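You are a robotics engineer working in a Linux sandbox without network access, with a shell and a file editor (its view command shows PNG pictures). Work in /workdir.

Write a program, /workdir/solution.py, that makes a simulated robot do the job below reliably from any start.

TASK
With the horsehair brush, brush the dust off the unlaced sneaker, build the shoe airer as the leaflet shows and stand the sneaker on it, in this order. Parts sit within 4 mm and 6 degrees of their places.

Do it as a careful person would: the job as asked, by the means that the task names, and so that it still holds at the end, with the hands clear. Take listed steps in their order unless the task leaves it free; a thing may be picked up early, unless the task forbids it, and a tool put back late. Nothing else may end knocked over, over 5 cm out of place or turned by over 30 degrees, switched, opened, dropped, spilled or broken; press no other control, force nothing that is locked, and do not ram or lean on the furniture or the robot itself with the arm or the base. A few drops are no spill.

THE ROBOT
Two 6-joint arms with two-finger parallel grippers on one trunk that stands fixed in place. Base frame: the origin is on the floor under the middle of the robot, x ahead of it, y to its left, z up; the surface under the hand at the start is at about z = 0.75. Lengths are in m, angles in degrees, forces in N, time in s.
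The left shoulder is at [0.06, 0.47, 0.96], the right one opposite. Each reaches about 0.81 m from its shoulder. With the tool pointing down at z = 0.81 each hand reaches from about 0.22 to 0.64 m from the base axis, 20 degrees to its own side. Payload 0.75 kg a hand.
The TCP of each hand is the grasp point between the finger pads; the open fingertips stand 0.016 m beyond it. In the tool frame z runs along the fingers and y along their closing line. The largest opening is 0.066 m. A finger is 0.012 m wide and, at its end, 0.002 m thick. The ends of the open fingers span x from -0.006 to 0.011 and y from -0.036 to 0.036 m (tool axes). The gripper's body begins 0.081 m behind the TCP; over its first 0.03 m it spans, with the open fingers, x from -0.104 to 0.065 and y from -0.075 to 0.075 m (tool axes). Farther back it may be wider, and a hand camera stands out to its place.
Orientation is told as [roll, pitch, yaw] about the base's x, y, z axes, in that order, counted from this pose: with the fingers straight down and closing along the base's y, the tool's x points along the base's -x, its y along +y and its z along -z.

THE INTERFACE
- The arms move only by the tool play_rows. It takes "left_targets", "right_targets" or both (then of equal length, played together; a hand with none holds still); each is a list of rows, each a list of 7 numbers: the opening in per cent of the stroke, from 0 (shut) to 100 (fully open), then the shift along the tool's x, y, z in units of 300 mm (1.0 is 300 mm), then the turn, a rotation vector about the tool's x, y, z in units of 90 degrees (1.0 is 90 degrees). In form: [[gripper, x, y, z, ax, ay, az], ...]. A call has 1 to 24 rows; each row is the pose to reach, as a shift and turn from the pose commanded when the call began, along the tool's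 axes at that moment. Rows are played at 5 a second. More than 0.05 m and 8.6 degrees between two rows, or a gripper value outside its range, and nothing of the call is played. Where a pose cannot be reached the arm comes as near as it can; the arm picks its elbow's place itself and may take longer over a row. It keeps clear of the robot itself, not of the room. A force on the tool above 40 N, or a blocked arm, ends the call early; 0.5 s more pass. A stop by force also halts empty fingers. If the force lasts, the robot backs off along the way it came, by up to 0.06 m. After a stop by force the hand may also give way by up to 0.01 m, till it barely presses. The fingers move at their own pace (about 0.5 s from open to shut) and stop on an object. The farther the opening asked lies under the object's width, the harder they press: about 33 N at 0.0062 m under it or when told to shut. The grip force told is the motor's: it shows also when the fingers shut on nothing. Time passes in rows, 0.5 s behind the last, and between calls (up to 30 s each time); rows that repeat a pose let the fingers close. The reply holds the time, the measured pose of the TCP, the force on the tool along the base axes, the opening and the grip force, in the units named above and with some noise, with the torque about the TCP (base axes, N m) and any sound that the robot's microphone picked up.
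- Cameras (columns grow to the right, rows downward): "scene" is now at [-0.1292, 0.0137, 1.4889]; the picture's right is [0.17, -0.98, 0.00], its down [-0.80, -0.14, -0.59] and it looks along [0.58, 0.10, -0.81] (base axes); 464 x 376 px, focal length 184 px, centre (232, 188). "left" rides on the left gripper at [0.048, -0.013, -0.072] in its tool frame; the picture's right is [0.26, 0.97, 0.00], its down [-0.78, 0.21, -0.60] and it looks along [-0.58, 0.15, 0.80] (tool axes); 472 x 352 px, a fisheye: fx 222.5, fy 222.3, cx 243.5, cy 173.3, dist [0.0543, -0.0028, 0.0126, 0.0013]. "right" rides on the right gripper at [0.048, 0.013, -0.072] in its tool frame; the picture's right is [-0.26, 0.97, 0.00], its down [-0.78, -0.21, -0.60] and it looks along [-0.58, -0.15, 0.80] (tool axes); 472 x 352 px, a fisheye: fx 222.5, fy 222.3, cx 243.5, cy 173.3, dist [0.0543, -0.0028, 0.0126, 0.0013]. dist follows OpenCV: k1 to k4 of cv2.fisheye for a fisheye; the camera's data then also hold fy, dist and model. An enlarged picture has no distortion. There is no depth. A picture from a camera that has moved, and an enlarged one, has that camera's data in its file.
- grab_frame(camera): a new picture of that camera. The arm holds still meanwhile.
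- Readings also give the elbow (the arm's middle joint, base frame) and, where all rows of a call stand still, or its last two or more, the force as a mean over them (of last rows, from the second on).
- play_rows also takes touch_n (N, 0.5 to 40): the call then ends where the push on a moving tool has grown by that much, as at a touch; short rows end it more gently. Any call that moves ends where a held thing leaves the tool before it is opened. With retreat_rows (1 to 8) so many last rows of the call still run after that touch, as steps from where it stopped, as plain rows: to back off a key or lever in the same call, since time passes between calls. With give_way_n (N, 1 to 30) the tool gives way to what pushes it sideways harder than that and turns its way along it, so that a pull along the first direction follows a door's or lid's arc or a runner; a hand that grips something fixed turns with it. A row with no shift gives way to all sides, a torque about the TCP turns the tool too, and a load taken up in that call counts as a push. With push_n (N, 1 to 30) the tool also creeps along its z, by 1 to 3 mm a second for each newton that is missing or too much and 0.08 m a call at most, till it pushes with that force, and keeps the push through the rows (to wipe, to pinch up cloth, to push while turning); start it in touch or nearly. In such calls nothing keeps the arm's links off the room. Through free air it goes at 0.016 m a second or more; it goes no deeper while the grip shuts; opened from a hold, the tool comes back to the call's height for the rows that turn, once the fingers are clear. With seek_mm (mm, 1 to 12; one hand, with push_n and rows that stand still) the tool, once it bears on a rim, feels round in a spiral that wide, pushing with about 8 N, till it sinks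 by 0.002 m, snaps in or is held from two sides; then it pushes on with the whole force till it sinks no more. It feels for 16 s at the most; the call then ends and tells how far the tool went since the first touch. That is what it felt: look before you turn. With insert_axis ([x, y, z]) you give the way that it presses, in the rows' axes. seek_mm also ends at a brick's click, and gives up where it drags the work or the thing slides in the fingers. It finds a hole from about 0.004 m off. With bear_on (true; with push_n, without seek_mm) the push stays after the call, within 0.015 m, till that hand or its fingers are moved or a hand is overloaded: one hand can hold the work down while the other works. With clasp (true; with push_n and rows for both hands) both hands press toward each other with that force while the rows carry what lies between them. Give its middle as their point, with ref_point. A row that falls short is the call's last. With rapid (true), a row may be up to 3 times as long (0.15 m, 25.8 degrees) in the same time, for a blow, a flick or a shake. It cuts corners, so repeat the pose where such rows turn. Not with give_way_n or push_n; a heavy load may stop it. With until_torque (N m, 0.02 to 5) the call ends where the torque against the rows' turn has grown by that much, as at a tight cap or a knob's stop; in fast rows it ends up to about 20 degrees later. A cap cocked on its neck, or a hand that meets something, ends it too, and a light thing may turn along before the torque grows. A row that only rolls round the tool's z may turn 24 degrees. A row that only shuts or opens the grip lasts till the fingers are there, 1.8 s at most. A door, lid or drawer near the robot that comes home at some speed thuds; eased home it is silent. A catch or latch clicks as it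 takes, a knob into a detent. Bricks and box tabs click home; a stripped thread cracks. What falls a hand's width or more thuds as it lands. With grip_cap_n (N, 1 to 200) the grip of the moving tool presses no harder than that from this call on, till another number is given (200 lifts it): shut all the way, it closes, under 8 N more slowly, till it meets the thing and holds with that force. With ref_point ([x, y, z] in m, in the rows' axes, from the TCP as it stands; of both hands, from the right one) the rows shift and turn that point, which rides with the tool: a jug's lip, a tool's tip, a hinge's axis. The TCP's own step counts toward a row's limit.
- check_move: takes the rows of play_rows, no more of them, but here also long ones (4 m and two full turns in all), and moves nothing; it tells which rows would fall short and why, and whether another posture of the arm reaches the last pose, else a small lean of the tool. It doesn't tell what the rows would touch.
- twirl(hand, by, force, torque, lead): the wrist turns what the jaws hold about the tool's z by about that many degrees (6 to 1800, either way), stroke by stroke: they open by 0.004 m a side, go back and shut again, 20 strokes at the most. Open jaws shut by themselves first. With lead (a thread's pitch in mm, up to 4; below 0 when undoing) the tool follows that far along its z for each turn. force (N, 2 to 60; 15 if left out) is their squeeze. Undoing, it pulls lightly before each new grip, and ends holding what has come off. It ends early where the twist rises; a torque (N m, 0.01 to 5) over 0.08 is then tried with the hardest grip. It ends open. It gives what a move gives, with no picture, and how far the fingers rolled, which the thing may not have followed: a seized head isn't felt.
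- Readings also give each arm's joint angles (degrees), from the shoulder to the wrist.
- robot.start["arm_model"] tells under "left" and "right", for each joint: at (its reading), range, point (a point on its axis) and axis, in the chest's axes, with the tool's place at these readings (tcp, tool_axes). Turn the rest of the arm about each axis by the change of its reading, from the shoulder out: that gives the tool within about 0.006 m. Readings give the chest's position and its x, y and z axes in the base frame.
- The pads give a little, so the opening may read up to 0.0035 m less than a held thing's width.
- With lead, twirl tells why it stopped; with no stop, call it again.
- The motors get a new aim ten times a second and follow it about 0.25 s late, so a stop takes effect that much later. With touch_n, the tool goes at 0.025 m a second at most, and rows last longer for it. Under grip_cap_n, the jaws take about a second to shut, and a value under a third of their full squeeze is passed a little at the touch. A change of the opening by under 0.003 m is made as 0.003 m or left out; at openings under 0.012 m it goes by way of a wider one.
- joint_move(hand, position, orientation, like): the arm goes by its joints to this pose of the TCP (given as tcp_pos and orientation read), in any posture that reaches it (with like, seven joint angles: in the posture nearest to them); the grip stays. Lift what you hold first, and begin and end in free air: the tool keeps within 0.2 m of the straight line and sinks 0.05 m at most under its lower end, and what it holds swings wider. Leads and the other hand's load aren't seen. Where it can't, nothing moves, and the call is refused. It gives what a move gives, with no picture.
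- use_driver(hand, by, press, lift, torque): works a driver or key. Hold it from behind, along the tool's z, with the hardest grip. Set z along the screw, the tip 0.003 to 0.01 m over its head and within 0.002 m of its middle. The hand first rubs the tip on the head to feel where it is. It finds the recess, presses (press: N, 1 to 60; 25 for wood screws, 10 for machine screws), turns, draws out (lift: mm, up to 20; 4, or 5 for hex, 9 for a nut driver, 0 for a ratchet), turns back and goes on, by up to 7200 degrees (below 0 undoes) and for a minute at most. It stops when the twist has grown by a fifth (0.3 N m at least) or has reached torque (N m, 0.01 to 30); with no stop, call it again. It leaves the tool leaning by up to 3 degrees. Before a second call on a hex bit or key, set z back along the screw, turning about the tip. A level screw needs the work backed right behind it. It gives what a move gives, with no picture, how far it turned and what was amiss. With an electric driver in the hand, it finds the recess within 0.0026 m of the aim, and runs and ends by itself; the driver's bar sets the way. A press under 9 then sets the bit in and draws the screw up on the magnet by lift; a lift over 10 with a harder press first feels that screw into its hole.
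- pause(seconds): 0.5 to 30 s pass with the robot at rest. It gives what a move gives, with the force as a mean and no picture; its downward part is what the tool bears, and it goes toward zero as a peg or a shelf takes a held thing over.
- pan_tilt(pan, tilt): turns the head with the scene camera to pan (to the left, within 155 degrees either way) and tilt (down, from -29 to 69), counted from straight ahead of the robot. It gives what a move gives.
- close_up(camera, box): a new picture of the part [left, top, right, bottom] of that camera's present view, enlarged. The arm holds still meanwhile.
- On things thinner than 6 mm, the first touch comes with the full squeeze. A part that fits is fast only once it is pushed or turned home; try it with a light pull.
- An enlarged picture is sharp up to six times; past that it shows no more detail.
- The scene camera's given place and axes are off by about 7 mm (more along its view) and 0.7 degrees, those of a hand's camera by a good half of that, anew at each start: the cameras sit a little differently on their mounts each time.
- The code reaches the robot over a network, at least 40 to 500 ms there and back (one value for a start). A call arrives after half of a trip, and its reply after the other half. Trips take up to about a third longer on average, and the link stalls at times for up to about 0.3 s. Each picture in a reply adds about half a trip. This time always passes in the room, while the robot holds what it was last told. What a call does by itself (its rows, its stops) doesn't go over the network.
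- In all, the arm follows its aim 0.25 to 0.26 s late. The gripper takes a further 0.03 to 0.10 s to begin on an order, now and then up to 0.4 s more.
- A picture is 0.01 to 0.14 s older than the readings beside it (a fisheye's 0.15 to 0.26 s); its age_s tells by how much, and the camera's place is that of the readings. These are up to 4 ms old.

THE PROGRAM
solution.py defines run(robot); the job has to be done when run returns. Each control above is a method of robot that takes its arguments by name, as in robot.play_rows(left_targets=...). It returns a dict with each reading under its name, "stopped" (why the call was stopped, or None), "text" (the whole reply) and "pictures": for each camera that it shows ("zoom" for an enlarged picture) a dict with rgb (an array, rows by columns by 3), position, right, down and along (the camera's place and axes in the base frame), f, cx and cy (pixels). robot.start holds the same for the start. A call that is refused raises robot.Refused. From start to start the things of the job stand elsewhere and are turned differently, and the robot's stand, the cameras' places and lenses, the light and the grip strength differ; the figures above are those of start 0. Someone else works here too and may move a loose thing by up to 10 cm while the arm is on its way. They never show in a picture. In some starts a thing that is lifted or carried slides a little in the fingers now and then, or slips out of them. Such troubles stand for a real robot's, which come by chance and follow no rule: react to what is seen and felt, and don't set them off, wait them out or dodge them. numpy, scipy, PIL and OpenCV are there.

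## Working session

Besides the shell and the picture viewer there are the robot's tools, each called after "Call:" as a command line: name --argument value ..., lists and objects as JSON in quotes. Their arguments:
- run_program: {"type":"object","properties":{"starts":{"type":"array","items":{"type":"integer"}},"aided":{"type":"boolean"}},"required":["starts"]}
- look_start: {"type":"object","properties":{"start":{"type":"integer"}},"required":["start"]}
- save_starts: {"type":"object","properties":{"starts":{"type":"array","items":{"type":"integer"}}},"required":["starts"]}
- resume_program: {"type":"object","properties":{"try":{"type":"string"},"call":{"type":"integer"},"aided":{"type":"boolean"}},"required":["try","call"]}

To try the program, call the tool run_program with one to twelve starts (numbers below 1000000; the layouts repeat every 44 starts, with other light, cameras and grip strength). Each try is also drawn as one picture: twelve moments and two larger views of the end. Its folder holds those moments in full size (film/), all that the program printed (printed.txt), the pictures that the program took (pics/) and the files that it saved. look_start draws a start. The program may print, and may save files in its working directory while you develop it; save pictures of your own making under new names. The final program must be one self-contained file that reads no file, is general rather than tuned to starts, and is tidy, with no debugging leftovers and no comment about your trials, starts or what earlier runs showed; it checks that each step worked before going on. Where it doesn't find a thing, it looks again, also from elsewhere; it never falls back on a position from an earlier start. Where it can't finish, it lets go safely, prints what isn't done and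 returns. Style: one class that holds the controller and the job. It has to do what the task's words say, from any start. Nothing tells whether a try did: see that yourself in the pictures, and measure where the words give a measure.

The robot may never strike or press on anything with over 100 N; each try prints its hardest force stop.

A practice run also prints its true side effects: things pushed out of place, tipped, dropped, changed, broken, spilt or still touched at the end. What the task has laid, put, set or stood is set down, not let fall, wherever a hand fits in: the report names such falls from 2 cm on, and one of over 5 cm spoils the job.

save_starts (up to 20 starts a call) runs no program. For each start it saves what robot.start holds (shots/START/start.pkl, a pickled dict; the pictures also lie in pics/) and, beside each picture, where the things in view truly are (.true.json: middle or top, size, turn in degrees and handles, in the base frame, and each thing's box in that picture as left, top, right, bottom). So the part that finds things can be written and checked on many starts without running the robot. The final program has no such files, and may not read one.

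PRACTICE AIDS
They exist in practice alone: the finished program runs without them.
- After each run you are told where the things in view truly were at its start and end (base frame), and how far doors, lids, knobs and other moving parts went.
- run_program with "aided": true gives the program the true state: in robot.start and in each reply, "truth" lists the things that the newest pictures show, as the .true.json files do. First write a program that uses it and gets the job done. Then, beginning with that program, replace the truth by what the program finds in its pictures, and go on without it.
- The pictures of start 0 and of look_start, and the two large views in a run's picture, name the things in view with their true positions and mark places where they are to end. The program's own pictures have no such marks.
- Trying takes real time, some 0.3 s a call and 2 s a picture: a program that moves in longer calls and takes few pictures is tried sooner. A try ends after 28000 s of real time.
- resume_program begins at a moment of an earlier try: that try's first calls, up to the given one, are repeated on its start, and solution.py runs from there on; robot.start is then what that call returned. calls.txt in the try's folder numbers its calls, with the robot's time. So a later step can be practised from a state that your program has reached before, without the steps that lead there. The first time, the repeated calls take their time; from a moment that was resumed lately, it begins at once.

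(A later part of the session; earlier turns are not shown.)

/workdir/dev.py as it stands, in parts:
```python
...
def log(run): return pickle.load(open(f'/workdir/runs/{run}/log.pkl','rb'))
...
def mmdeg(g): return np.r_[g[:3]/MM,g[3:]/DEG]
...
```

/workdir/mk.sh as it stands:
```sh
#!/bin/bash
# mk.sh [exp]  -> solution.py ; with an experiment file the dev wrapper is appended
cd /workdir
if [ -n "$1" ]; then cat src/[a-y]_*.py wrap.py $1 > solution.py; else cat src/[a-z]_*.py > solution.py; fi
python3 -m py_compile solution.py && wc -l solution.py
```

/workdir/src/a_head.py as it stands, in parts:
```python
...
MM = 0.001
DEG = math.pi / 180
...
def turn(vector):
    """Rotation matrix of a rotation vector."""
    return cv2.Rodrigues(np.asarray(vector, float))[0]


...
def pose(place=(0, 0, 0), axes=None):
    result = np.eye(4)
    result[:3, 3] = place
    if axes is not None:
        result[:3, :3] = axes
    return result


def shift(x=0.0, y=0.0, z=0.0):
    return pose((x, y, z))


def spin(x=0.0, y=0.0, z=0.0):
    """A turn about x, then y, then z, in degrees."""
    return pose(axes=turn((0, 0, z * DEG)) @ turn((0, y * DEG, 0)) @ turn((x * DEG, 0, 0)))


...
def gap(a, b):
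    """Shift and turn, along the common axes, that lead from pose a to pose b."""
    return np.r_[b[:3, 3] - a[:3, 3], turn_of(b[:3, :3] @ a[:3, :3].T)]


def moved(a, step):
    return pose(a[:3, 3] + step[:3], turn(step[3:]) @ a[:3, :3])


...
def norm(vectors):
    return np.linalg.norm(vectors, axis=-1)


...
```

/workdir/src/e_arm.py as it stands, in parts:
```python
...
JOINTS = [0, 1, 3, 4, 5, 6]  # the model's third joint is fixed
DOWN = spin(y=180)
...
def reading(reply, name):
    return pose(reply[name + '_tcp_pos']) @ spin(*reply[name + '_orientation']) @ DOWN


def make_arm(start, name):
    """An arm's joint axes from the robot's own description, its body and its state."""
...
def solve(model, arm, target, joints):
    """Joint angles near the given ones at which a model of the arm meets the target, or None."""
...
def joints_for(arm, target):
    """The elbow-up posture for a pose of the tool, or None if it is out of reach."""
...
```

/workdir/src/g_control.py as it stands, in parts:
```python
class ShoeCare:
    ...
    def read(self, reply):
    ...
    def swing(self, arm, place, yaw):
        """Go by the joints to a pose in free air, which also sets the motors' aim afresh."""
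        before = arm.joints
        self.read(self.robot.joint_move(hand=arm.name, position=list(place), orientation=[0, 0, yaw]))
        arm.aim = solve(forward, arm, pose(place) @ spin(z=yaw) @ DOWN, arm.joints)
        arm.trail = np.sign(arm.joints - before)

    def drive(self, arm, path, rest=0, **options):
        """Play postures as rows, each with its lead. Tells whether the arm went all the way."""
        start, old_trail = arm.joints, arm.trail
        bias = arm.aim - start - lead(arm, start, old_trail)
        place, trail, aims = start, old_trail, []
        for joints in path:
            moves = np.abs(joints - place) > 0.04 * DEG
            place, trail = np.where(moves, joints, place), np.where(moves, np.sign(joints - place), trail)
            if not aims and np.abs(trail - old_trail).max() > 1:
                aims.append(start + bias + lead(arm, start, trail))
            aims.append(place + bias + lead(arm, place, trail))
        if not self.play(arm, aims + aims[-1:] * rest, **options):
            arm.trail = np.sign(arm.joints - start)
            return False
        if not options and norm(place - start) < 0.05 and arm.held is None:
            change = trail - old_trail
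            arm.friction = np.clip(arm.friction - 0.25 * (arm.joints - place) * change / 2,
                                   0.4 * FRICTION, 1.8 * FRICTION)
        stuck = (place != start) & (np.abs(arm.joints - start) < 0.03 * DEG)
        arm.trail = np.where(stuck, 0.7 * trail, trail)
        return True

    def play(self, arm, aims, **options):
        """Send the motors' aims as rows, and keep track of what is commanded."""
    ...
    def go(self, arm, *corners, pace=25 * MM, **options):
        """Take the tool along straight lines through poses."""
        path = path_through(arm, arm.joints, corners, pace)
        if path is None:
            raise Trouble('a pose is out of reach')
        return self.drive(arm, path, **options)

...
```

```bash
cd /workdir && head -40 runs/009_start0/printed.txt | cut -c1-250; cat > t2.py <<'EOF'
from dev import *
L=log(sys.argv[1]); st=L[0][2]; h=sys.argv[2]; arm=make_arm(st,h); cmd=None; pa=pq=None
for i,(n,kw,r) in enumerate(L):
    if n=='joint_move' and kw['hand']==h: cmd=pose(kw['position'])@spin(*kw['orientation'])@DOWN
    elif n=='play_rows' and h+'_targets' in kw and cmd is not None:
        x=np.array(kw[h+'_targets'][-1]); cmd=cmd@pose(x[1:4]*.3,turn(x[4:]*90*DEG))
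        q0=np.array(r[h+'_joint angles'])[JOINTS]*DEG; a=solve(forward,arm,cmd,q0)/DEG; q=solve(forward,arm,reading(r,h),q0)/DEG
        if pa is not None and int(sys.argv[3])<=i<=int(sys.argv[4]): print(i,len(kw[h+'_targets']),' | '.join('%5.2f %5.2f %5.2f'%(np.clip(a[j]-pa[j],-9,9),np.clip(q[j]-pq[j],-9,9),a[j]-q[j]) for j in range(6)))
        pa,pq=a,q
EOF
python3 t2.py 009_start0 left 20 75
```

```text
  #8 measure ['foot', 'board', 'cleats', 'side'] OK found [0.93 0.34 0.94 0.88 0.87] [1121, 633, 96, 235, 246] tool  [('', [-7.5, -1.4, 17.4, -0.2, 0.1, -0.1]), ('side', [0.1, 0.0, 0.0, 0.0, 0.0, -0.1]), ('side', [0.4, 0.2, 0.0, 0.0, 0.0, -0.0])] 0.8
  #10 measure ['', ''] OK found [1. 1.] [30, 4] tool  [('', [2.8, -0.3, 0.3, -0.0, 0.0, 0.0])] 0.0s
left [ 2.84 -0.28  0.29 -0.04  0.05  0.01]
  #12 measure ['', ''] OK found [0.87 1.  ] [23, 37] tool  [('', [2.1, 0.1, 2.2, -0.0, 0.0, -0.0])] 0.0s
left [ 2.08  0.1   2.18 -0.03  0.02 -0.04]
  #12 measure ['', ''] OK found [0.87 1.  ] [23, 37] tool  [('', [2.1, 0.1, 2.2, -0.0, 0.0, -0.0])] 0.0s
  #14 measure ['', ''] BAD found [0.   0.94] [0, 34] tool  [('', [0.0, 0.0, 0.0, 0.0, 0.0, 0.0])] 0.0s
right [0. 0. 0. 0. 0. 0.]
  #16 measure ['', ''] OK found [0.58 0.97] [33, 32] tool  [('', [2.3, 1.5, -4.9, -0.1, -0.1, 0.1])] 0.0s
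right [ 2.26  1.54 -4.86 -0.12 -0.12  0.08]
  #16 measure ['', ''] OK found [0.58 0.97] [33, 32] tool  [('', [2.3, 1.5, -4.9, -0.1, -0.1, 0.1])] 0.0s
left arrive [ 0.5  -1.04  0.35 -0.28  0.01  0.08] stretch 0.394
  #19 measure ['foot', 'board', 'side', 'side'] OK found [0.97 0.98 0.83 0.82] [218, 84, 105, 76] tool [ 4.25  1.61  4.94  1.43 -0.61 -1.65] [] 0.1s
     servo [ 0.48 -0.03  0.3  -0.05 -0.07 -0.31]
     servo [-1.22  1.79 -1.2   0.34  0.4   0.38]
     servo [ 2.57 -1.32  1.61 -0.16 -0.27 -0.34]
     servo [-0.75 -0.91  0.66 -0.36  0.13 -0.08]
     servo [-1.02  0.07 -0.31  0.03  0.01  0.11]
     servo [ 0.08  0.88 -0.3   0.14  0.02  0.11]
     servo [ 0.58 -0.63 -0.9   0.14  0.02 -0.19]
     servo [-0.34 -0.51  0.27 -0.17  0.02  0.01]
   down [-0.06  0.49  0.46  0.01 -0.06  0.25]
  #29 measure ['foot', 'board', 'side', 'side'] OK found [0.92 1.   0.79 0.72] [238, 79, 111, 76] tool [ 0.09  0.06 -1.48  0.17  0.05  0.29] [] 0.1s
left arrive [ 2.34  1.1   1.36 -0.35 -0.31 -0.25] stretch 0.563
  #31 measure ['foot', 'board', 'side', 'side'] OK found [0.76 0.97 0.73 0.92] [334, 94, 44, 39] tool [-1.25 -0.54 -0.75 -0.01 -0.23  0.01] [] 0.1s
     servo [ 0.92 -0.43  0.16  0.18 -0.03  0.06]
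     servo [ 0.05  0.38 -3.13  0.2   0.17 -0.1 ]
     servo [ 0.15  0.38 -1.32  0.08 -0.02  0.14]
     servo [ 0.53  0.19  1.16 -0.2   0.19  0.2 ]
     servo [ 1.03 -0.24  1.43 -0.14 -0.29 -0.05]
     servo [-0.05  0.58 -1.26  0.09 -0.01 -0.37]
     servo [ 0.31 -1.02  2.34 -0.12 -0.01  0.15]
     servo [ 0.51 -2.32  1.45 -0.45 -0.27  0.14]
   down [-0.11  0.36  1.7  -0.15 -0.29 -0.03]
  #41 measure ['foot', 'board', 'side', 'side'] OK found [0.83 1.   0.82 0.81] [350, 88, 39, 37] tool [-0.13 -0.12 -0.13  0.2   0.01  0.09] [] 0.1s
left arrive [ 2.03  0.3   1.98 -0.24 -0.36  0.32] stretch 0.517
  #43 measure ['foot', 'board', 'side', 'side'] OK found [0.88 1.   0.96 0.72] [381, 54, 23, 25] tool [ 0.63  0.43  0.46 -0.11 -0.4   0.19] [] 0.1s
     servo [-0.74  0.79 -1.01 -0.05  0.37 -0.19]
     servo [-0.02  1.09 -1.58  0.33  0.37  0.42]
     servo [-0.02 -0.91  1.9  -0.28 -0.62 -0.05]
20 2 -0.64 -0.16 -0.30 | -1.48 -0.12 -1.42 |  1.96  1.17 -0.02 |  1.88  1.38  0.24 | -1.57 -1.56  0.01 |  0.47  0.50  0.18
21 2 -0.00 -0.09 -0.21 |  1.33  0.18 -0.27 |  0.00  0.13 -0.15 |  0.07  0.22  0.09 |  0.47  0.36  0.13 |  0.28  0.44  0.02
22 2  0.40  0.02  0.16 | -1.34 -0.08 -1.54 | -0.94 -0.61 -0.48 | -0.59 -0.32 -0.18 | -0.54 -0.20 -0.22 | -0.55 -0.49 -0.03
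23 2  0.14  0.10  0.21 | -0.04 -0.22 -1.36 |  1.04  0.53  0.03 |  0.52  0.52 -0.18 | -0.09 -0.19 -0.12 |  0.57  0.07  0.46
24 2 -0.00  0.10  0.11 |  1.41  0.12 -0.07 | -0.59  0.10 -0.66 | -0.53 -0.34 -0.37 |  0.40  0.06  0.23 |  0.27  0.48  0.25
25 2 -0.44 -0.17 -0.16 |  0.05  0.07 -0.09 | -0.16 -0.09 -0.72 | -0.00 -0.09 -0.28 |  0.04  0.09  0.19 | -0.58 -0.13 -0.20
26 2  0.37  0.11  0.09 | -0.00  0.28 -0.37 | -0.07 -0.29 -0.51 |  0.26 -0.03  0.01 | -0.36 -0.01 -0.17 | -0.09 -0.17 -0.11
27 2 -0.33 -0.02 -0.21 | -1.55 -0.36 -1.55 |  0.83  0.24  0.08 |  0.14  0.24 -0.09 | -0.00 -0.10 -0.07 |  0.49  0.04  0.33
28 5  0.00 -0.06 -0.16 |  2.65  1.31 -0.21 |  0.71  0.78  0.02 | -0.53 -0.33 -0.30 | -2.05 -1.96 -0.16 |  0.38  0.61  0.11
30 14  9.00  9.00  0.10 |  9.00  9.00 -0.18 | -9.00 -9.00 -1.22 | -2.52 -2.72 -0.10 |  9.00  9.00  0.65 |  2.61  2.84 -0.12
32 2 -0.39 -0.02 -0.26 |  0.52  0.97 -0.63 | -0.83 -1.60 -0.45 |  0.47  0.22  0.15 |  0.64  1.39 -0.09 | -0.00 -0.00 -0.11
33 2 -0.00 -0.00 -0.26 | -1.65 -0.08 -2.19 |  1.28  0.79  0.03 |  0.11  0.12  0.14 | -0.80 -0.62 -0.27 |  0.00 -0.07 -0.04
34 2  0.00  0.00 -0.26 | -0.29 -0.21 -2.27 | -0.66  0.02 -0.65 |  0.00 -0.03  0.17 |  0.43  0.04  0.12 |  0.54  0.25  0.24
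35 2 -0.00 -0.14 -0.11 | -0.07 -0.14 -2.20 | -0.23 -0.28 -0.60 | -0.00  0.29 -0.12 |  0.13  0.26 -0.01 | -0.50 -0.18 -0.08
36 2  0.44  0.15  0.18 |  1.50 -0.05 -0.65 |  0.75  0.08  0.07 | -0.54 -0.46 -0.20 | -0.46 -0.22 -0.25 | -0.00  0.02 -0.10
37 2  0.00  0.04  0.13 |  0.13  0.05 -0.57 |  0.07  0.48 -0.34 |  0.37  0.05  0.11 |  0.37 -0.24  0.35 |  0.00 -0.25  0.15
38 2  0.00 -0.04  0.17 |  0.08  0.18 -0.67 | -1.06 -1.08 -0.32 |  0.14  0.22  0.03 |  0.33  0.79 -0.11 |  0.61  0.32  0.44
39 2 -0.00  0.07  0.10 | -1.58 -0.01 -2.24 |  0.98  0.14  0.52 | -0.32 -0.03 -0.26 | -0.91 -0.51 -0.51 | -0.36  0.18 -0.09
40 5 -0.33 -0.01 -0.22 |  1.82  0.07 -0.50 |  1.75  2.21  0.06 | -0.00 -0.17 -0.09 | -1.74 -2.03 -0.22 |  0.54  0.24  0.22
42 20  1.18  1.21 -0.25 | -9.00 -9.00 -2.00 |  9.00  9.00 -0.04 |  8.10  7.66  0.35 | -9.00 -9.00 -0.15 | -9.00 -9.00 -0.51
44 2  0.39  0.00  0.14 |  2.29  0.40 -0.11 | -1.10 -0.04 -1.10 |  0.48  0.89 -0.06 |  1.04  0.43  0.47 | -0.31 -0.94  0.11
45 2  0.16 -0.00  0.30 |  0.06  0.30 -0.35 | -0.30 -0.40 -0.99 | -0.64 -0.22 -0.48 |  0.11  0.46  0.11 |  0.76  0.67  0.20
46 2  0.17  0.34  0.13 | -1.98 -0.56 -1.77 |  0.84  0.33 -0.48 | -0.16 -0.62 -0.02 | -0.83 -0.77  0.06 | -0.47  0.09 -0.36
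47 2 -0.56 -0.18 -0.25 |  1.91  0.44 -0.30 | -0.84 -0.43 -0.89 |  0.78  0.46  0.30 |  0.69  0.67  0.08 | -0.31 -0.60 -0.07
48 2 -0.00 -0.01 -0.24 | -1.64 -0.02 -1.92 |  0.73 -0.05 -0.12 |  0.00  0.17  0.13 | -0.40 -0.05 -0.27 |  0.72  0.64  0.01
49 2 -0.00 -0.04 -0.20 | -0.33 -0.24 -2.01 |  0.26  0.24 -0.10 | -0.55 -0.11 -0.30 | -0.19 -0.19 -0.27 | -0.54 -0.51 -0.02
50 2  0.00 -0.04 -0.16 |  1.71  0.12 -0.42 |  0.00  0.07 -0.17 | -0.11 -0.11 -0.30 |  0.00 -0.01 -0.26 |  0.39  0.20  0.18
51 2  0.43  0.10  0.16 | -0.00  0.14 -0.56 | -0.70 -0.22 -0.65 | -0.00 -0.28 -0.02 | -0.00 -0.07 -0.19 |  0.04  0.28 -0.06
52 4  0.00  0.06  0.10 |  0.60  0.36 -0.32 |  1.89  1.31 -0.07 |  0.62  0.52  0.08 | -1.79 -1.74 -0.23 | -0.31 -0.37  0.00
53 2 -0.43 -0.11 -0.22 |  0.25  0.30 -0.37 | -0.00  0.35 -0.42 | -0.55 -0.26 -0.20 |  0.00 -0.21 -0.02 |  0.45  0.19  0.26
54 2  0.00 -0.09 -0.13 | -1.63 -0.02 -1.98 | -0.90 -0.64 -0.69 | -0.05 -0.09 -0.16 |  0.43  0.39  0.01 |  0.11  0.32  0.05
55 2  0.45  0.20  0.12 |  0.00 -0.20 -1.78 |  0.71  0.46 -0.44 | -0.00 -0.23  0.07 | -0.38 -0.49  0.13 | -0.40 -0.02 -0.33
56 2 -0.37 -0.03 -0.23 |  1.52  0.01 -0.26 | -0.49 -0.02 -0.91 |  0.52  0.53  0.06 |  0.43  0.16  0.39 | -0.20 -0.40 -0.14
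57 2 -0.05 -0.20 -0.08 |  0.41  0.34 -0.19 | -0.20 -0.09 -1.01 | -0.44 -0.07 -0.31 |  0.11  0.07  0.43 |  0.53  0.13  0.26
58 2  0.46  0.14  0.24 | -1.82 -0.01 -2.00 | -0.04 -0.47 -0.59 | -0.22 -0.29 -0.24 |  0.04  0.56 -0.08 |  0.13  0.32  0.07
59 2 -0.00  0.11  0.13 | -0.43 -0.47 -1.96 |  0.83  0.46 -0.22 |  0.33  0.02  0.07 | -0.73 -0.66 -0.15 | -0.51 -0.00 -0.44
60 2 -0.42 -0.04 -0.25 |  2.02  0.31 -0.25 |  0.01  0.05 -0.25 | -0.00  0.05  0.02 |  0.30 -0.01  0.15 | -0.22 -0.45 -0.21
61 4 -0.06 -0.07 -0.24 |  0.78  0.68 -0.15 |  0.96  1.00 -0.30 | -0.30 -0.03 -0.26 | -1.87 -1.68 -0.04 |  0.80  0.37  0.22
63 3  5.00  4.71  0.05 |  4.88  4.86 -0.13 | -7.39 -6.43 -1.26 | -3.74 -3.45 -0.55 |  1.22  0.81  0.37 |  8.70  8.39  0.53
65 2 -0.48 -0.23 -0.20 |  0.41  0.41 -0.14 | -1.22 -1.07 -1.40 | -0.14 -0.51 -0.18 |  0.61  0.54  0.44 |  0.10  0.68 -0.06
66 2  0.41 -0.01  0.21 | -0.00  0.08 -0.21 | -0.15 -0.54 -1.02 |  0.61  0.39  0.04 |  0.13  0.41  0.16 | -0.96 -0.87 -0.15
67 2  0.17  0.20  0.18 | -1.79 -0.03 -1.97 |  0.78  0.07 -0.31 | -0.36 -0.11 -0.20 | -0.51 -0.37  0.01 |  0.61  0.34  0.12
68 2 -0.44  0.00 -0.26 | -0.31 -0.30 -1.98 |  0.32  0.21 -0.20 |  0.00 -0.18 -0.02 |  0.27  0.26  0.02 | -0.00  0.26 -0.14
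69 2 -0.14 -0.08 -0.33 |  1.96  0.28 -0.30 |  0.11  0.10 -0.19 |  0.43  0.16  0.25 | -0.33 -0.23 -0.08 | -0.48 -0.20 -0.42
70 4 -0.00 -0.17 -0.16 |  0.77  0.77 -0.30 |  0.95  0.94 -0.17 | -0.30  0.06 -0.11 | -1.68 -1.68 -0.07 |  0.48 -0.05  0.11
72 12 -9.00 -9.00 -0.37 | -9.00 -9.00 -1.47 |  9.00  9.00  0.23 |  1.54  1.32  0.11 | -9.00 -9.00 -0.33 | -9.00 -9.00 -0.42
74 2 -0.24 -0.27 -0.33 | -0.27 -0.69 -1.06 |  0.38  1.00 -0.40 | -0.49 -0.24 -0.15 | -0.00 -0.54  0.21 | -0.22 -0.33 -0.31
75 2  0.45  0.01  0.10 |  2.09  1.11 -0.08 | -1.16 -0.63 -0.94 |  0.00 -0.19  0.04 |  0.69  0.45  0.45 |  0.56  0.16  0.09
```

View /workdir/runs/009_start0/film.png

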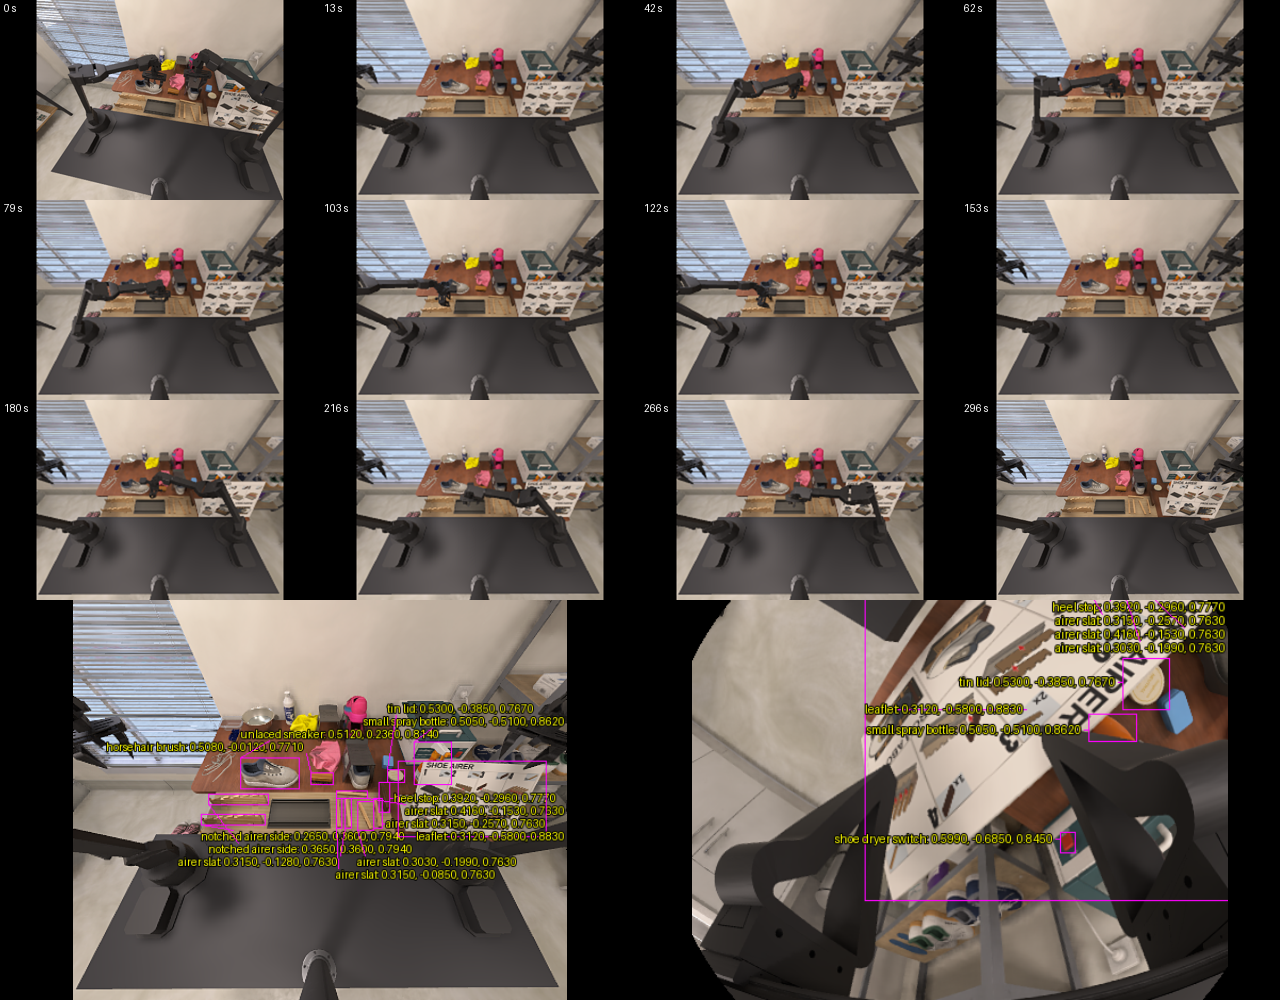

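```bash
cd /workdir && cat > e2.py <<'EOF'
def experiment(s,T):
    L,R=s.arms
    s.go(R,shift(z=1.13-R.tool.at[2,3])@R.tool.at); s.swing(R,(.33,-.55,1.13),-40); s.swing(L,(.33,.1,.88),0)
    a0=L.aim.copy()
    def step(d,n=1,hold=0):
        a=L.aim; b=a+np.array(d)*DEG
        s.play(L,[a+(b-a)*k/n for k in range(1,n+1)]+[b]*hold)
    for k in range(8): step([0]*6)              # 4..11
    for k in range(3): s.read(s.robot.pause(seconds=5))   # 12..14
    step([1,2,-2,1,2,1],4)                       # 15
    for k in range(5): step([0]*6)              # 16..20
    for k in range(8): step([.1,.1,-.1,.1,.1,.1])  # 21..28
    for k in range(6): step([0,-1.5*(-1)**k,0,0,0,0])  # 29..34
    for k in range(6): step([0,-1.5*(-1)**k,0,0,0,0],8)  # 35..40
    for k in range(8): step(np.array([1,2.5,-2,1,2,1])*-(-1)**k,2)  # 41..48
    for k in range(8): step(np.array([1,2.5,-2,1,2,1])*-(-1)**k,12)  # 49..56
EOF
./mk.sh e2.py
```

```text
752 solution.py
```

Call:
run_program --starts '[0]'

```text
start 0: the program ran to its end; ended at 90 s after 56 calls; force stops 0; side effects: none; picture: runs/010_start0/film.png
truly, at the start (base frame, m): horsehair brush middle [0.508, -0.012, 0.771], turned -95.0 degrees; unlaced sneaker middle [0.512, 0.236, 0.814], turned -89.0 degrees; notched airer side middle [0.265, 0.36, 0.794], turned -90.0 degrees; notched airer side middle [0.365, 0.36, 0.794], turned -90.0 degrees; heel stop middle [0.392, -0.296, 0.777], turned -89.0 degrees; airer slat middle [0.315, -0.257, 0.763], turned -90.0 degrees; airer slat middle [0.416, -0.153, 0.763], turned 174.0 degrees; airer slat middle [0.303, -0.199, 0.763], turned -75.0 degrees; airer slat middle [0.315, -0.128, 0.763], turned -90.0 degrees; airer slat middle [0.315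, -0.085, 0.763], turned -90.0 degrees; airer foot middle [0.315, 0.085, 0.765], turned -90.0 degrees; airer parts board middle [0.315, 0.085, 0.759], turned -90.0 degrees; shoe stacker middle [0.591, -0.195, 0.824], turned -92.0 degrees; laced sneaker middle [0.582, -0.193, 0.805], turned 6.0 degrees; tin lid middle [0.53, -0.385, 0.767], turned -80.0 degrees; small spray bottle trigger middle [0.475, -0.515, 0.93], turned to -0.0 degrees (shut 0.0, open 20.0)
truly, at the end (base frame, m): horsehair brush middle [0.508, -0.012, 0.771], turned -95.0 degrees; unlaced sneaker middle [0.512, 0.236, 0.814], turned -89.0 degrees; notched airer side middle [0.265, 0.36, 0.794], turned -90.0 degrees; notched airer side middle [0.365, 0.36, 0.794], turned -90.0 degrees; heel stop middle [0.392, -0.296, 0.777], turned -89.0 degrees; airer slat middle [0.315, -0.257, 0.763], turned -90.0 degrees; airer slat middle [0.416, -0.153, 0.763], turned 174.0 degrees; airer slat middle [0.303, -0.199, 0.763], turned -75.0 degrees; airer slat middle [0.315, -0.128, 0.763], turned -90.0 degrees; airer slat middle [0.315, -0.085, 0.763], turned -90.0 degrees; airer foot middle [0.315, 0.085, 0.765], turned -90.0 degrees; airer parts board middle [0.315, 0.085, 0.759], turned -90.0 degrees; small spray bottle trigger middle [0.475, -0.515, 0.93], turned to -0.0 degrees (shut 0.0, open 20.0); leaflet middle [0.31, -0.54, 0.883], turned -90.0 degrees; small spray bottle middle [0.505, -0.51, 0.862], turned 10.0 degrees; shoe stacker middle [0.591, -0.195, 0.824], turned -92.0 degrees
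truly, parts that move: small spray bottle trigger turns from 0 (shut) to 20 (open) degrees: -0 at the start, -0 to -0 on the way, -0 at the end
```

```bash
cd /workdir && python3 t2.py 010_start0 left 0 75
```

```text
5 1  0.00 -0.00  0.07 |  0.00  0.02 -0.22 |  0.00  0.01 -0.25 |  0.00  0.00  0.08 |  0.00 -0.03  0.04 |  0.00  0.00  0.24
6 1  0.00  0.00  0.07 |  0.00 -0.02 -0.21 |  0.00  0.05 -0.30 |  0.00  0.00  0.08 |  0.00 -0.03  0.07 |  0.00  0.00  0.23
7 1  0.00  0.00  0.06 |  0.00 -0.01 -0.20 |  0.00  0.06 -0.36 |  0.00  0.00  0.08 |  0.00 -0.05  0.12 |  0.00  0.00  0.23
8 1  0.00  0.02  0.05 | -0.00  0.03 -0.23 |  0.00  0.02 -0.38 |  0.00  0.00  0.08 | -0.00 -0.04  0.16 | -0.00  0.02  0.21
9 1 -0.00  0.00  0.04 |  0.00 -0.02 -0.21 | -0.00  0.05 -0.42 | -0.00 -0.00  0.08 |  0.00 -0.03  0.19 |  0.00 -0.10  0.31
10 1  0.00  0.01  0.03 |  0.00  0.01 -0.22 |  0.00  0.03 -0.46 |  0.00  0.00  0.08 |  0.00 -0.04  0.23 |  0.00  0.01  0.30
11 1  0.00 -0.01  0.04 |  0.00  0.09 -0.31 |  0.00 -0.13 -0.32 |  0.00  0.02  0.06 |  0.00  0.18  0.05 |  0.00 -0.02  0.32
15 4  1.00  0.78  0.27 |  2.00  2.00 -0.31 | -2.00 -1.58 -0.74 |  1.00  1.07 -0.01 |  2.00  1.85  0.20 |  1.00  1.00  0.32
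16 1  0.00  0.01  0.26 | -0.00 -0.00 -0.31 |  0.00 -0.04 -0.71 |  0.00  0.00 -0.01 | -0.00  0.04  0.16 | -0.00  0.01  0.31
17 1 -0.00  0.01  0.25 |  0.00  0.01 -0.32 | -0.00 -0.02 -0.68 | -0.00  0.00 -0.01 |  0.00  0.01  0.15 |  0.00  0.01  0.30
18 1  0.00  0.01  0.25 |  0.00  0.01 -0.33 |  0.00 -0.03 -0.65 |  0.00  0.00 -0.01 |  0.00  0.03  0.13 |  0.00  0.01  0.29
19 1  0.00 -0.00  0.25 |  0.00  0.02 -0.35 | -0.00 -0.04 -0.61 |  0.00 -0.00 -0.01 |  0.00  0.02  0.11 | -0.00 -0.00  0.30
20 1  0.00  0.01  0.24 |  0.00  0.01 -0.37 |  0.00 -0.02 -0.58 |  0.00  0.00 -0.01 |  0.00  0.01  0.10 |  0.00  0.01  0.29
21 1  0.10  0.15  0.20 |  0.10 -0.06 -0.21 | -0.10  0.05 -0.74 |  0.10  0.01  0.08 |  0.10 -0.00  0.20 |  0.10  0.14  0.25
22 1  0.10  0.16  0.14 |  0.10  0.15 -0.26 | -0.10 -0.15 -0.69 |  0.10 -0.05  0.24 |  0.10  0.08  0.22 |  0.10  0.18  0.17
23 1  0.10  0.05  0.19 |  0.10  0.32 -0.49 | -0.10 -0.22 -0.57 |  0.10  0.18  0.16 |  0.10  0.37 -0.05 |  0.10  0.06  0.20
24 1  0.10  0.15  0.13 |  0.10  0.05 -0.44 | -0.10 -0.02 -0.65 |  0.10  0.04  0.22 |  0.10  0.11 -0.05 |  0.10  0.14  0.17
25 1  0.10  0.08  0.16 |  0.10  0.03 -0.37 | -0.10 -0.06 -0.69 |  0.10 -0.00  0.32 |  0.10  0.02  0.02 |  0.10 -0.02  0.29
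26 1  0.10  0.08  0.18 |  0.10  0.04 -0.31 | -0.10 -0.00 -0.78 |  0.10  0.33  0.09 |  0.10 -0.10  0.22 |  0.10  0.34  0.05
27 1  0.10  0.19  0.09 |  0.10  0.07 -0.29 | -0.10 -0.06 -0.82 |  0.10  0.01  0.18 |  0.10 -0.01  0.33 |  0.10  0.18 -0.04
28 1  0.10 -0.00  0.20 |  0.10  0.02 -0.20 | -0.10 -0.05 -0.87 |  0.10 -0.00  0.28 |  0.10  0.03  0.40 |  0.10 -0.00  0.07
29 1  0.00 -0.01  0.20 | -1.50 -0.03 -1.68 |  0.00 -0.08 -0.79 | -0.00  0.31 -0.03 | -0.00  0.41 -0.01 |  0.00  0.07 -0.00
30 1 -0.00  0.01  0.20 |  1.50  0.01 -0.19 | -0.00 -0.02 -0.76 |  0.00  0.00 -0.03 |  0.00  0.01 -0.02 | -0.00  0.01 -0.01
31 1  0.00  0.11  0.09 | -1.50  0.05 -1.74 |  0.00 -0.13 -0.64 | -0.00  0.01 -0.03 | -0.00  0.08 -0.10 | -0.00  0.11 -0.12
32 1 -0.00  0.02  0.07 |  1.50 -0.02 -0.22 | -0.00 -0.06 -0.58 |  0.00 -0.03 -0.01 |  0.00 -0.06 -0.03 |  0.00  0.03 -0.15
33 1  0.00  0.03  0.05 | -1.50  0.02 -1.74 |  0.00 -0.05 -0.52 | -0.00 -0.06  0.05 | -0.00  0.11 -0.15 | -0.00  0.05 -0.20
34 1 -0.00 -0.02  0.07 |  1.50 -0.08 -0.16 | -0.00  0.09 -0.62 |  0.00  0.03  0.02 |  0.00 -0.23  0.08 |  0.00 -0.03 -0.17
35 8  0.00  0.01  0.05 | -1.50  0.01 -1.67 |  0.00 -0.11 -0.50 | -0.00 -0.03  0.05 | -0.00  0.32 -0.24 |  0.00  0.03 -0.19
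36 8 -0.00  0.07 -0.02 |  1.50  0.17 -0.34 | -0.00 -0.01 -0.49 |  0.00 -0.04  0.10 |  0.00 -0.29  0.05 | -0.00 -0.21  0.02
37 8  0.00 -0.02  0.00 | -1.50 -0.02 -1.82 |  0.00 -0.02 -0.47 | -0.00  0.08  0.02 | -0.00  0.10 -0.05 |  0.00 -0.15  0.17
38 8 -0.00  0.00 -0.00 |  1.50 -0.03 -0.29 | -0.00  0.02 -0.49 |  0.00 -0.11  0.13 |  0.00 -0.19  0.14 | -0.00  0.15  0.02
39 8  0.00 -0.01  0.01 | -1.50 -0.05 -1.74 |  0.00 -0.11 -0.37 | -0.00  0.23 -0.10 | -0.00  0.20 -0.07 |  0.00 -0.20  0.22
40 8 -0.00 -0.00  0.01 |  1.50  0.12 -0.36 | -0.00 -0.01 -0.37 |  0.00 -0.15  0.05 |  0.00  0.27 -0.34 | -0.00  0.05  0.17
41 2 -1.00 -0.77 -0.21 | -2.50 -0.84 -2.02 |  2.00  1.33  0.31 | -1.00 -0.92 -0.03 | -2.00 -1.75 -0.58 | -1.00 -0.49 -0.34
42 2  1.00  0.83 -0.04 |  2.50  0.56 -0.08 | -2.00 -0.58 -1.11 |  1.00  0.57  0.40 |  2.00  1.06  0.35 |  1.00  0.58  0.08
43 2 -1.00 -1.02 -0.02 | -2.50 -0.74 -1.84 |  2.00  0.79  0.09 | -1.00 -0.21 -0.38 | -2.00 -1.23 -0.41 | -1.00 -0.91 -0.00
44 2  1.00  0.99 -0.01 |  2.50  0.85 -0.20 | -2.00 -1.00 -0.91 |  1.00  0.37  0.25 |  2.00  1.29  0.30 |  1.00  0.92  0.07
45 2 -1.00 -0.80 -0.21 | -2.50 -0.78 -1.91 |  2.00  0.83  0.25 | -1.00 -0.66 -0.09 | -2.00 -1.15 -0.55 | -1.00 -0.61 -0.32
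46 2  1.00  0.76  0.02 |  2.50  0.83 -0.24 | -2.00 -0.92 -0.82 |  1.00  0.59  0.32 |  2.00  1.28  0.16 |  1.00  0.50  0.18
47 2 -1.00 -0.91 -0.07 | -2.50 -0.85 -1.88 |  2.00  1.06  0.12 | -1.00 -0.44 -0.24 | -2.00 -1.41 -0.42 | -1.00 -0.61 -0.21
48 2  1.00  0.87  0.06 |  2.50  0.89 -0.28 | -2.00 -0.93 -0.95 |  1.00  0.59  0.17 |  2.00  1.22  0.35 |  1.00  0.60  0.19
49 12 -1.00 -0.83 -0.11 | -2.50 -0.69 -2.08 |  2.00  0.58  0.47 | -1.00 -0.64 -0.19 | -2.00 -0.84 -0.80 | -1.00 -0.75 -0.07
50 12  1.00  0.81  0.09 |  2.50  0.50 -0.08 | -2.00 -0.54 -0.98 |  1.00  0.53  0.28 |  2.00  0.81  0.39 |  1.00  0.88  0.05
51 12 -1.00 -0.60 -0.31 | -2.50 -0.48 -2.10 |  2.00  0.64  0.38 | -1.00 -0.61 -0.11 | -2.00 -0.98 -0.63 | -1.00 -0.74 -0.20
52 12  1.00  0.60  0.09 |  2.50  0.45 -0.05 | -2.00 -0.63 -0.99 |  1.00  0.60  0.29 |  2.00  1.01  0.36 |  1.00  0.55  0.25
53 12 -1.00 -0.78 -0.13 | -2.50 -0.60 -1.95 |  2.00  0.83  0.19 | -1.00 -0.54 -0.17 | -2.00 -1.13 -0.51 | -1.00 -0.75  0.00
54 12  1.00  0.72  0.15 |  2.50  0.98 -0.43 | -2.00 -1.31 -0.50 |  1.00  0.69  0.15 |  2.00  1.57 -0.08 |  1.00  0.72  0.28
55 12 -1.00 -0.68 -0.16 | -2.50 -0.90 -2.03 |  2.00  1.21  0.29 | -1.00 -0.93  0.08 | -2.00 -1.59 -0.50 | -1.00 -0.69 -0.03
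56 12  1.00  0.69  0.15 |  2.50  0.71 -0.24 | -2.00 -0.88 -0.83 |  1.00  0.82  0.25 |  2.00  1.24  0.26 |  1.00  0.84  0.13
```

```bash
cd /workdir && cat > t3.py <<'EOF'
from dev import *
L=log(sys.argv[1]); st=L[0][2]; h=sys.argv[2]; arm=make_arm(st,h); cmd=None; pr=None
for i,(n,kw,r) in enumerate(L):
    if n=='joint_move' and kw['hand']==h: cmd=pose(kw['position'])@spin(*kw['orientation'])@DOWN
    elif n=='play_rows' and h+'_targets' in kw and cmd is not None:
        x=np.array(kw[h+'_targets'][-1]); c0=cmd; cmd=cmd@pose(x[1:4]*.3,turn(x[4:]*90*DEG))
        if pr is not None and int(sys.argv[3])<=i<=int(sys.argv[4]): print(i,r['clock'],'dcmd',mmdeg(gap(c0,cmd)),'dread',mmdeg(gap(pr,reading(r,h))),'lag',mmdeg(gap(cmd,reading(r,h))),r[h+'_force'])
        pr=reading(r,h)
EOF
python3 t3.py 010_start0 left 5 56 | sed 's/  */ /g'
```

```text
5 6.7 dcmd [0. 0. 0. 0. 0. 0.] dread [ 0. 0. -0.2 0. 0. 0. ] lag [-0.3 1.8 -3. 0.4 0.2 -0.2] [0.3, -0.3, 1.2]
6 7.5 dcmd [0. 0. 0. 0. 0. 0.] dread [-0.1 0.1 -0.1 0. 0. 0. ] lag [-0.4 1.9 -3.1 0.4 0.2 -0.2] [0.6, -0.9, 1.9]
7 8.3 dcmd [0. 0. 0. 0. 0. 0.] dread [-0.1 0.1 -0.2 0. 0. 0. ] lag [-0.5 2. -3.3 0.4 0.2 -0.2] [0.6, -1.3, 2.4]
8 9.1 dcmd [0. 0. 0. 0. 0. 0.] dread [-0.1 -0.1 -0.3 0. 0. 0. ] lag [-0.6 1.9 -3.6 0.4 0.2 -0.2] [0.7, 0.4, 3.1]
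9 9.9 dcmd [0. 0. 0. 0. 0. 0.] dread [-0.1 0.1 -0.1 -0. -0. -0.1] lag [-0.7 2. -3.7 0.4 0.2 -0.3] [-0.6, 0.9, 1.8]
10 10.7 dcmd [0. 0. 0. 0. 0. 0.] dread [-0.1 0. -0.2 0. 0. 0. ] lag [-0.8 2. -3.9 0.4 0.2 -0.3] [0.3, 1.5, 1.7]
11 11.5 dcmd [0. 0. 0. 0. 0. 0.] dread [ 0. 0. -0.1 0.1 0.1 -0. ] lag [-0.8 2. -4. 0.5 0.3 -0.3] [-0.8, 0.7, 2.9]
15 29.6 dcmd [-8.31 -7.68 -6.45 1.11 1.9 0.4 ] dread [-8.1 -5.2 -8.4 1.3 2.1 0.67] lag [-0.59 4.48 -5.95 0.68 0.51 -0.04] [-4.3, 6.6, 0.7]
16 30.4 dcmd [0. 0. 0. 0. 0. 0.] dread [ 0. -0.1 0.2 0. 0. 0. ] lag [-0.59 4.38 -5.75 0.68 0.51 -0.04] [-5.0, 6.0, -0.4]
17 31.2 dcmd [0. 0. 0. 0. 0. 0.] dread [ 0. -0.1 0. 0. 0. 0. ] lag [-0.59 4.28 -5.75 0.68 0.51 -0.04] [-3.9, 6.4, -0.3]
18 32.0 dcmd [0. 0. 0. 0. 0. 0.] dread [ 0. -0.1 0.1 0. 0. 0. ] lag [-0.59 4.18 -5.65 0.68 0.51 -0.04] [-4.4, 5.9, 0.0]
19 32.8 dcmd [0. 0. 0. 0. 0. 0.] dread [ 0.1 -0.1 0. 0. 0. 0. ] lag [-0.49 4.08 -5.65 0.68 0.51 -0.04] [-4.3, 5.7, 0.1]
20 33.6 dcmd [0. 0. 0. 0. 0. 0.] dread [ 0. -0.1 0. 0. 0. 0. ] lag [-0.49 3.98 -5.65 0.68 0.51 -0.04] [-3.7, 5.2, 0.3]
21 34.4 dcmd [-0.89 -0.7 -0.32 0.03 0.13 0.04] dread [-1.1 -0.5 0.2 0. 0. 0. ] lag [-0.71 4.18 -5.13 0.65 0.38 -0.08] [-3.2, 4.8, 0.4]
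22 35.1 dcmd [-0.89 -0.7 -0.32 0.03 0.13 0.04] dread [-0.7 -0.9 -0.5 0.1 0. -0. ] lag [-0.52 3.98 -5.31 0.71 0.25 -0.12] [-3.0, 4.8, 1.7]
23 35.9 dcmd [-0.89 -0.69 -0.32 0.03 0.13 0.04] dread [-1.1 -0.1 -1.5 0.3 0.4 0.09] lag [-0.73 4.57 -6.5 0.98 0.52 -0.08] [-3.8, 6.1, 0.1]
24 36.7 dcmd [-0.89 -0.69 -0.32 0.03 0.13 0.04] dread [-1.3 -0.5 -0.3 0.1 0.1 -0. ] lag [-1.13 4.76 -6.48 1.04 0.49 -0.13] [-3.9, 6.7, -0.2]
25 37.5 dcmd [-0.9 -0.69 -0.32 0.03 0.13 0.04] dread [-0.4 -0.5 0. -0. -0. -0.1] lag [-0.64 4.95 -6.16 1.01 0.36 -0.27] [-4.0, 5.6, 0.0]
26 38.3 dcmd [-0.9 -0.69 -0.32 0.03 0.13 0.04] dread [-1.2 -1.2 -0.3 -0.2 0.2 0.41] lag [-0.94 4.44 -6.14 0.77 0.43 0.1 ] [-5.2, 6.7, -0.5]
27 39.1 dcmd [-0.9 -0.69 -0.32 0.04 0.13 0.04] dread [-1.1 -1.1 -0.3 0. 0. 0. ] lag [-1.14 4.02 -6.12 0.73 0.3 0.06] [-3.4, 6.7, 0.6]
28 39.9 dcmd [-0.9 -0.68 -0.32 0.04 0.13 0.04] dread [ 0.1 -0.1 0.1 0. 0. 0. ] lag [-0.14 4.61 -5.71 0.7 0.17 0.03] [-5.0, 6.5, -0.2]
29 40.7 dcmd [ 1.22 -1.79 12.07 -1.24 -0.85 -0. ] dread [-1.3 0.2 0.7 0.09 0.4 0.19] lag [ -2.66 6.6 -17.08 2.03 1.42 0.22] [-0.2, 0.9, -2.9]
30 41.5 dcmd [ -1.22 1.79 -12.07 1.24 0.85 0. ] dread [ 0. -0.1 0. 0. 0. 0. ] lag [-1.44 4.71 -5.01 0.79 0.57 0.22] [-2.7, 3.7, 1.4]
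31 42.3 dcmd [ 1.22 -1.79 12.07 -1.24 -0.85 -0. ] dread [-0.5 -0.8 0.2 0. 0. 0. ] lag [ -3.16 5.7 -16.88 2.03 1.42 0.22] [-0.3, 0.9, -4.2]
32 43.0 dcmd [ -1.22 1.79 -12.07 1.24 0.85 0. ] dread [ 0.3 -0.5 0.4 -0.1 -0.1 0.01] lag [-1.64 3.41 -4.41 0.69 0.47 0.22] [-2.0, 1.8, 0.4]
33 43.8 dcmd [ 1.22 -1.79 12.07 -1.24 -0.85 -0. ] dread [-0.1 0.1 0.1 0.1 0. -0.01] lag [ -2.96 5.3 -16.38 2.03 1.32 0.22] [1.4, -1.8, -3.8]
34 44.6 dcmd [ -1.22 1.79 -12.07 1.24 0.85 0. ] dread [ 0.3 -0.3 0.2 -0.2 -0.1 0.01] lag [-1.44 3.21 -4.11 0.6 0.37 0.23] [-1.2, 1.3, 1.3]
35 46.8 dcmd [ 1.22 -1.79 12.07 -1.24 -0.85 -0. ] dread [-0.3 0.4 0.5 0.2 0.1 -0.01] lag [ -2.96 5.4 -15.68 2.03 1.32 0.22] [-0.4, 0.3, -3.3]
36 49.0 dcmd [ -1.22 1.79 -12.07 1.24 0.85 0. ] dread [ 0.1 -0.9 -1.4 -0.1 -0.1 -0.29] lag [-1.64 2.71 -5.01 0.7 0.37 -0.08] [-3.2, 5.5, -0.1]
37 51.2 dcmd [ 1.22 -1.79 12.07 -1.24 -0.85 -0. ] dread [-0.2 0.1 0.3 -0. 0.1 -0.1] lag [ -3.06 4.6 -16.78 1.94 1.31 -0.18] [1.7, -2.0, -4.0]
38 53.4 dcmd [ -1.22 1.79 -12.07 1.24 0.85 0. ] dread [ 0.6 -0.3 0.1 -0.1 -0.2 0.11] lag [-1.24 2.51 -4.61 0.6 0.27 -0.07] [-2.3, 5.2, 0.0]
39 55.6 dcmd [ 1.22 -1.79 12.07 -1.24 -0.85 -0. ] dread [-0.5 -0.4 1. -0.1 0.2 -0.09] lag [ -2.96 3.9 -15.68 1.74 1.31 -0.17] [4.4, -5.2, -2.3]
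40 57.8 dcmd [ -1.22 1.79 -12.07 1.24 0.85 0. ] dread [-0.2 1.2 -0.9 0.4 0.1 -0.02] lag [-1.94 3.31 -4.51 0.89 0.57 -0.19] [-3.5, 4.3, 0.1]
41 58.8 dcmd [ 8.94 6.93 10.43 -1.55 -2.18 -0.37] dread [ 7.5 5.3 0.3 -0.59 -1.41 -0.07] lag [ -3.38 1.68 -14.64 1.87 1.34 0.13] [5.0, -7.4, -2.2]
42 59.8 dcmd [ -8.94 -6.93 -10.43 1.55 2.18 0.37] dread [-7.7 -3.7 -1.6 0.59 1.01 -0.03] lag [-2.14 4.91 -5.81 0.9 0.17 -0.29] [-4.2, 6.7, 0.2]
43 60.8 dcmd [ 8.94 6.93 10.43 -1.55 -2.18 -0.37] dread [ 7.8 4.2 2. -0.89 -0.81 0.04] lag [ -3.28 2.18 -14.24 1.56 1.54 0.14] [5.7, -7.8, -1.3]
44 61.8 dcmd [ -8.94 -6.93 -10.43 1.55 2.18 0.37] dread [-7.6 -5. -2. 0.79 0.91 0.06] lag [-1.94 4.11 -5.81 0.8 0.27 -0.18] [-4.5, 5.9, 1.1]
45 62.8 dcmd [ 8.94 6.93 10.43 -1.55 -2.18 -0.37] dread [ 7.3 4.4 2.2 -0.59 -1.11 -0.07] lag [ -3.58 1.58 -14.04 1.77 1.34 0.13] [4.4, -8.1, -1.0]
46 63.9 dcmd [ -8.94 -6.93 -10.43 1.55 2.18 0.37] dread [-6.9 -4.1 -2.1 0.69 1.11 -0.03] lag [-1.54 4.41 -5.71 0.9 0.27 -0.29] [-4.9, 6.0, 0.1]
47 64.9 dcmd [ 8.94 6.93 10.43 -1.55 -2.18 -0.37] dread [ 7.3 4.7 1.7 -0.79 -1.01 0.14] lag [ -3.18 2.18 -14.44 1.66 1.44 0.24] [5.1, -8.3, -2.0]
48 65.9 dcmd [ -8.94 -6.93 -10.43 1.55 2.18 0.37] dread [-7.5 -4.7 -2.6 0.69 1.11 -0.03] lag [-1.74 4.41 -6.61 0.8 0.37 -0.18] [-3.8, 6.1, -1.0]
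49 68.9 dcmd [ 8.94 6.93 10.43 -1.55 -2.18 -0.37] dread [ 7.6 4.3 2.7 -0.49 -1. -0.18] lag [ -3.08 1.78 -14.34 1.87 1.54 0.03] [5.8, -7.5, -2.5]
50 71.9 dcmd [ -8.94 -6.93 -10.43 1.55 2.18 0.37] dread [-7. -4.2 -1.3 0.39 0.8 0.28] lag [-1.14 4.51 -5.21 0.7 0.17 -0.07] [-2.7, 3.9, 0.3]
51 74.9 dcmd [ 8.94 6.93 10.43 -1.55 -2.18 -0.37] dread [ 5.9 3.4 0.7 -0.39 -0.9 -0.38] lag [ -4.18 0.98 -14.94 1.87 1.44 -0.07] [5.4, -7.1, -2.2]
52 77.9 dcmd [ -8.94 -6.93 -10.43 1.55 2.18 0.37] dread [-5.9 -3.3 -0.5 0.39 0.9 0.18] lag [-1.14 4.61 -5.01 0.7 0.17 -0.27] [-2.8, 3.8, 0.4]
53 80.9 dcmd [ 8.94 6.93 10.43 -1.55 -2.18 -0.37] dread [ 6.7 4.4 0.8 -0.49 -0.9 -0.18] lag [ -3.38 2.08 -14.64 1.77 1.44 -0.07] [5.4, -9.4, -1.5]
54 83.9 dcmd [ -8.94 -6.93 -10.43 1.55 2.18 0.37] dread [-6.3 -4.9 -1.5 0.69 1.21 0.27] lag [-0.74 4.11 -5.71 0.9 0.47 -0.19] [-3.9, 7.2, -0.4]
55 86.9 dcmd [ 8.94 6.93 10.43 -1.55 -2.18 -0.37] dread [ 7. 4.8 1.3 -0.59 -1.4 -0.37] lag [ -2.68 1.98 -14.84 1.87 1.24 -0.17] [5.4, -7.9, -2.0]
56 89.9 dcmd [ -8.94 -6.93 -10.43 1.55 2.18 0.37] dread [-7. -4.3 -1.4 0.49 1.2 0.48] lag [-0.74 4.61 -5.81 0.8 0.27 -0.08] [-5.1, 7.0, 0.4]
```

```bash
cd /workdir && python3 - <<'EOF'
s=open('src/g_control.py').read()
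a=s.index("        if not options and norm(place - start)"); b=s.index("        stuck = ")
s=s[:a]+s[b:]
s=s.replace("""        stuck = (place != start) & (np.abs(arm.joints - start) < 0.03 * DEG)
        arm.trail = np.where(stuck, 0.7 * trail, trail)
""","""        arm.trail = trail
""")
open('src/g_control.py','w').write(s)
EOF
cat > e3.py <<'EOF'
def experiment(s,T):
    L,R=s.arms; rng=np.random.default_rng(1)
    s.go(R,shift(z=1.13-R.tool.at[2,3])@R.tool.at); s.swing(R,(.33,-.55,1.13),-40); s.swing(L,(.33,.1,.92),0)
    base=np.array([.12,.85,.5,.2,.33,.14])*DEG; arm=L
    res={}
    for n in range(12):
        while True:
            t=shift(rng.uniform(.27,.45),rng.uniform(-.05,.25),.88)@spin(z=rng.choice([0,0,90]))@spin(y=-rng.uniform(0,20))@DOWN
            if joints_for(arm,t) is not None: break
        for name,k,mode in (('A',1.,0),('B',.6,0),('C',.8,1),('D',.8,2)):
            arm.friction=base*k
            s.go(arm,shift(rng.uniform(-.02,.02),rng.uniform(-.02,.02),.03)@t,shift(z=.012)@t)
            t2=shift(*rng.normal(0,.0015,2))@t; errs=[]
            if mode==2:
                for z in (.009,.006,.003,0):
                    s.go(arm,shift(z=z)@t2); errs.append(mmdeg(gap(t2,arm.tool.at)))
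            else:
              h=shift(z=.008)@t2
              for it in range(5):
                e=gap(arm.tool.at,h)
                if it and norm(e[:2])<.7*MM and norm(e[3:])<.35*DEG and abs(e[2])<2*MM: break
                if mode==1 and it:
                    e[2]=0 if abs(e[2])<2*MM else e[2]; e[3:]*=.5; s.go(arm,moved(arm.tool.at,e))
                else: s.go(arm,h)
                errs.append(mmdeg(gap(h,arm.tool.at)))
              s.go(arm,t2,pace=4*MM)
            e=mmdeg(gap(t2,arm.tool.at)); res.setdefault(name,[]).append((len(errs),*e,norm(errs[0][:2]),norm(errs[-1][:2])))
    for k,v in res.items():
        v=np.array(v); print(k,'rms',np.sqrt((v**2).mean(0)),'max',np.abs(v).max(0),'mean',v.mean(0))
EOF
./mk.sh e3.py
```

```text
760 solution.py
```

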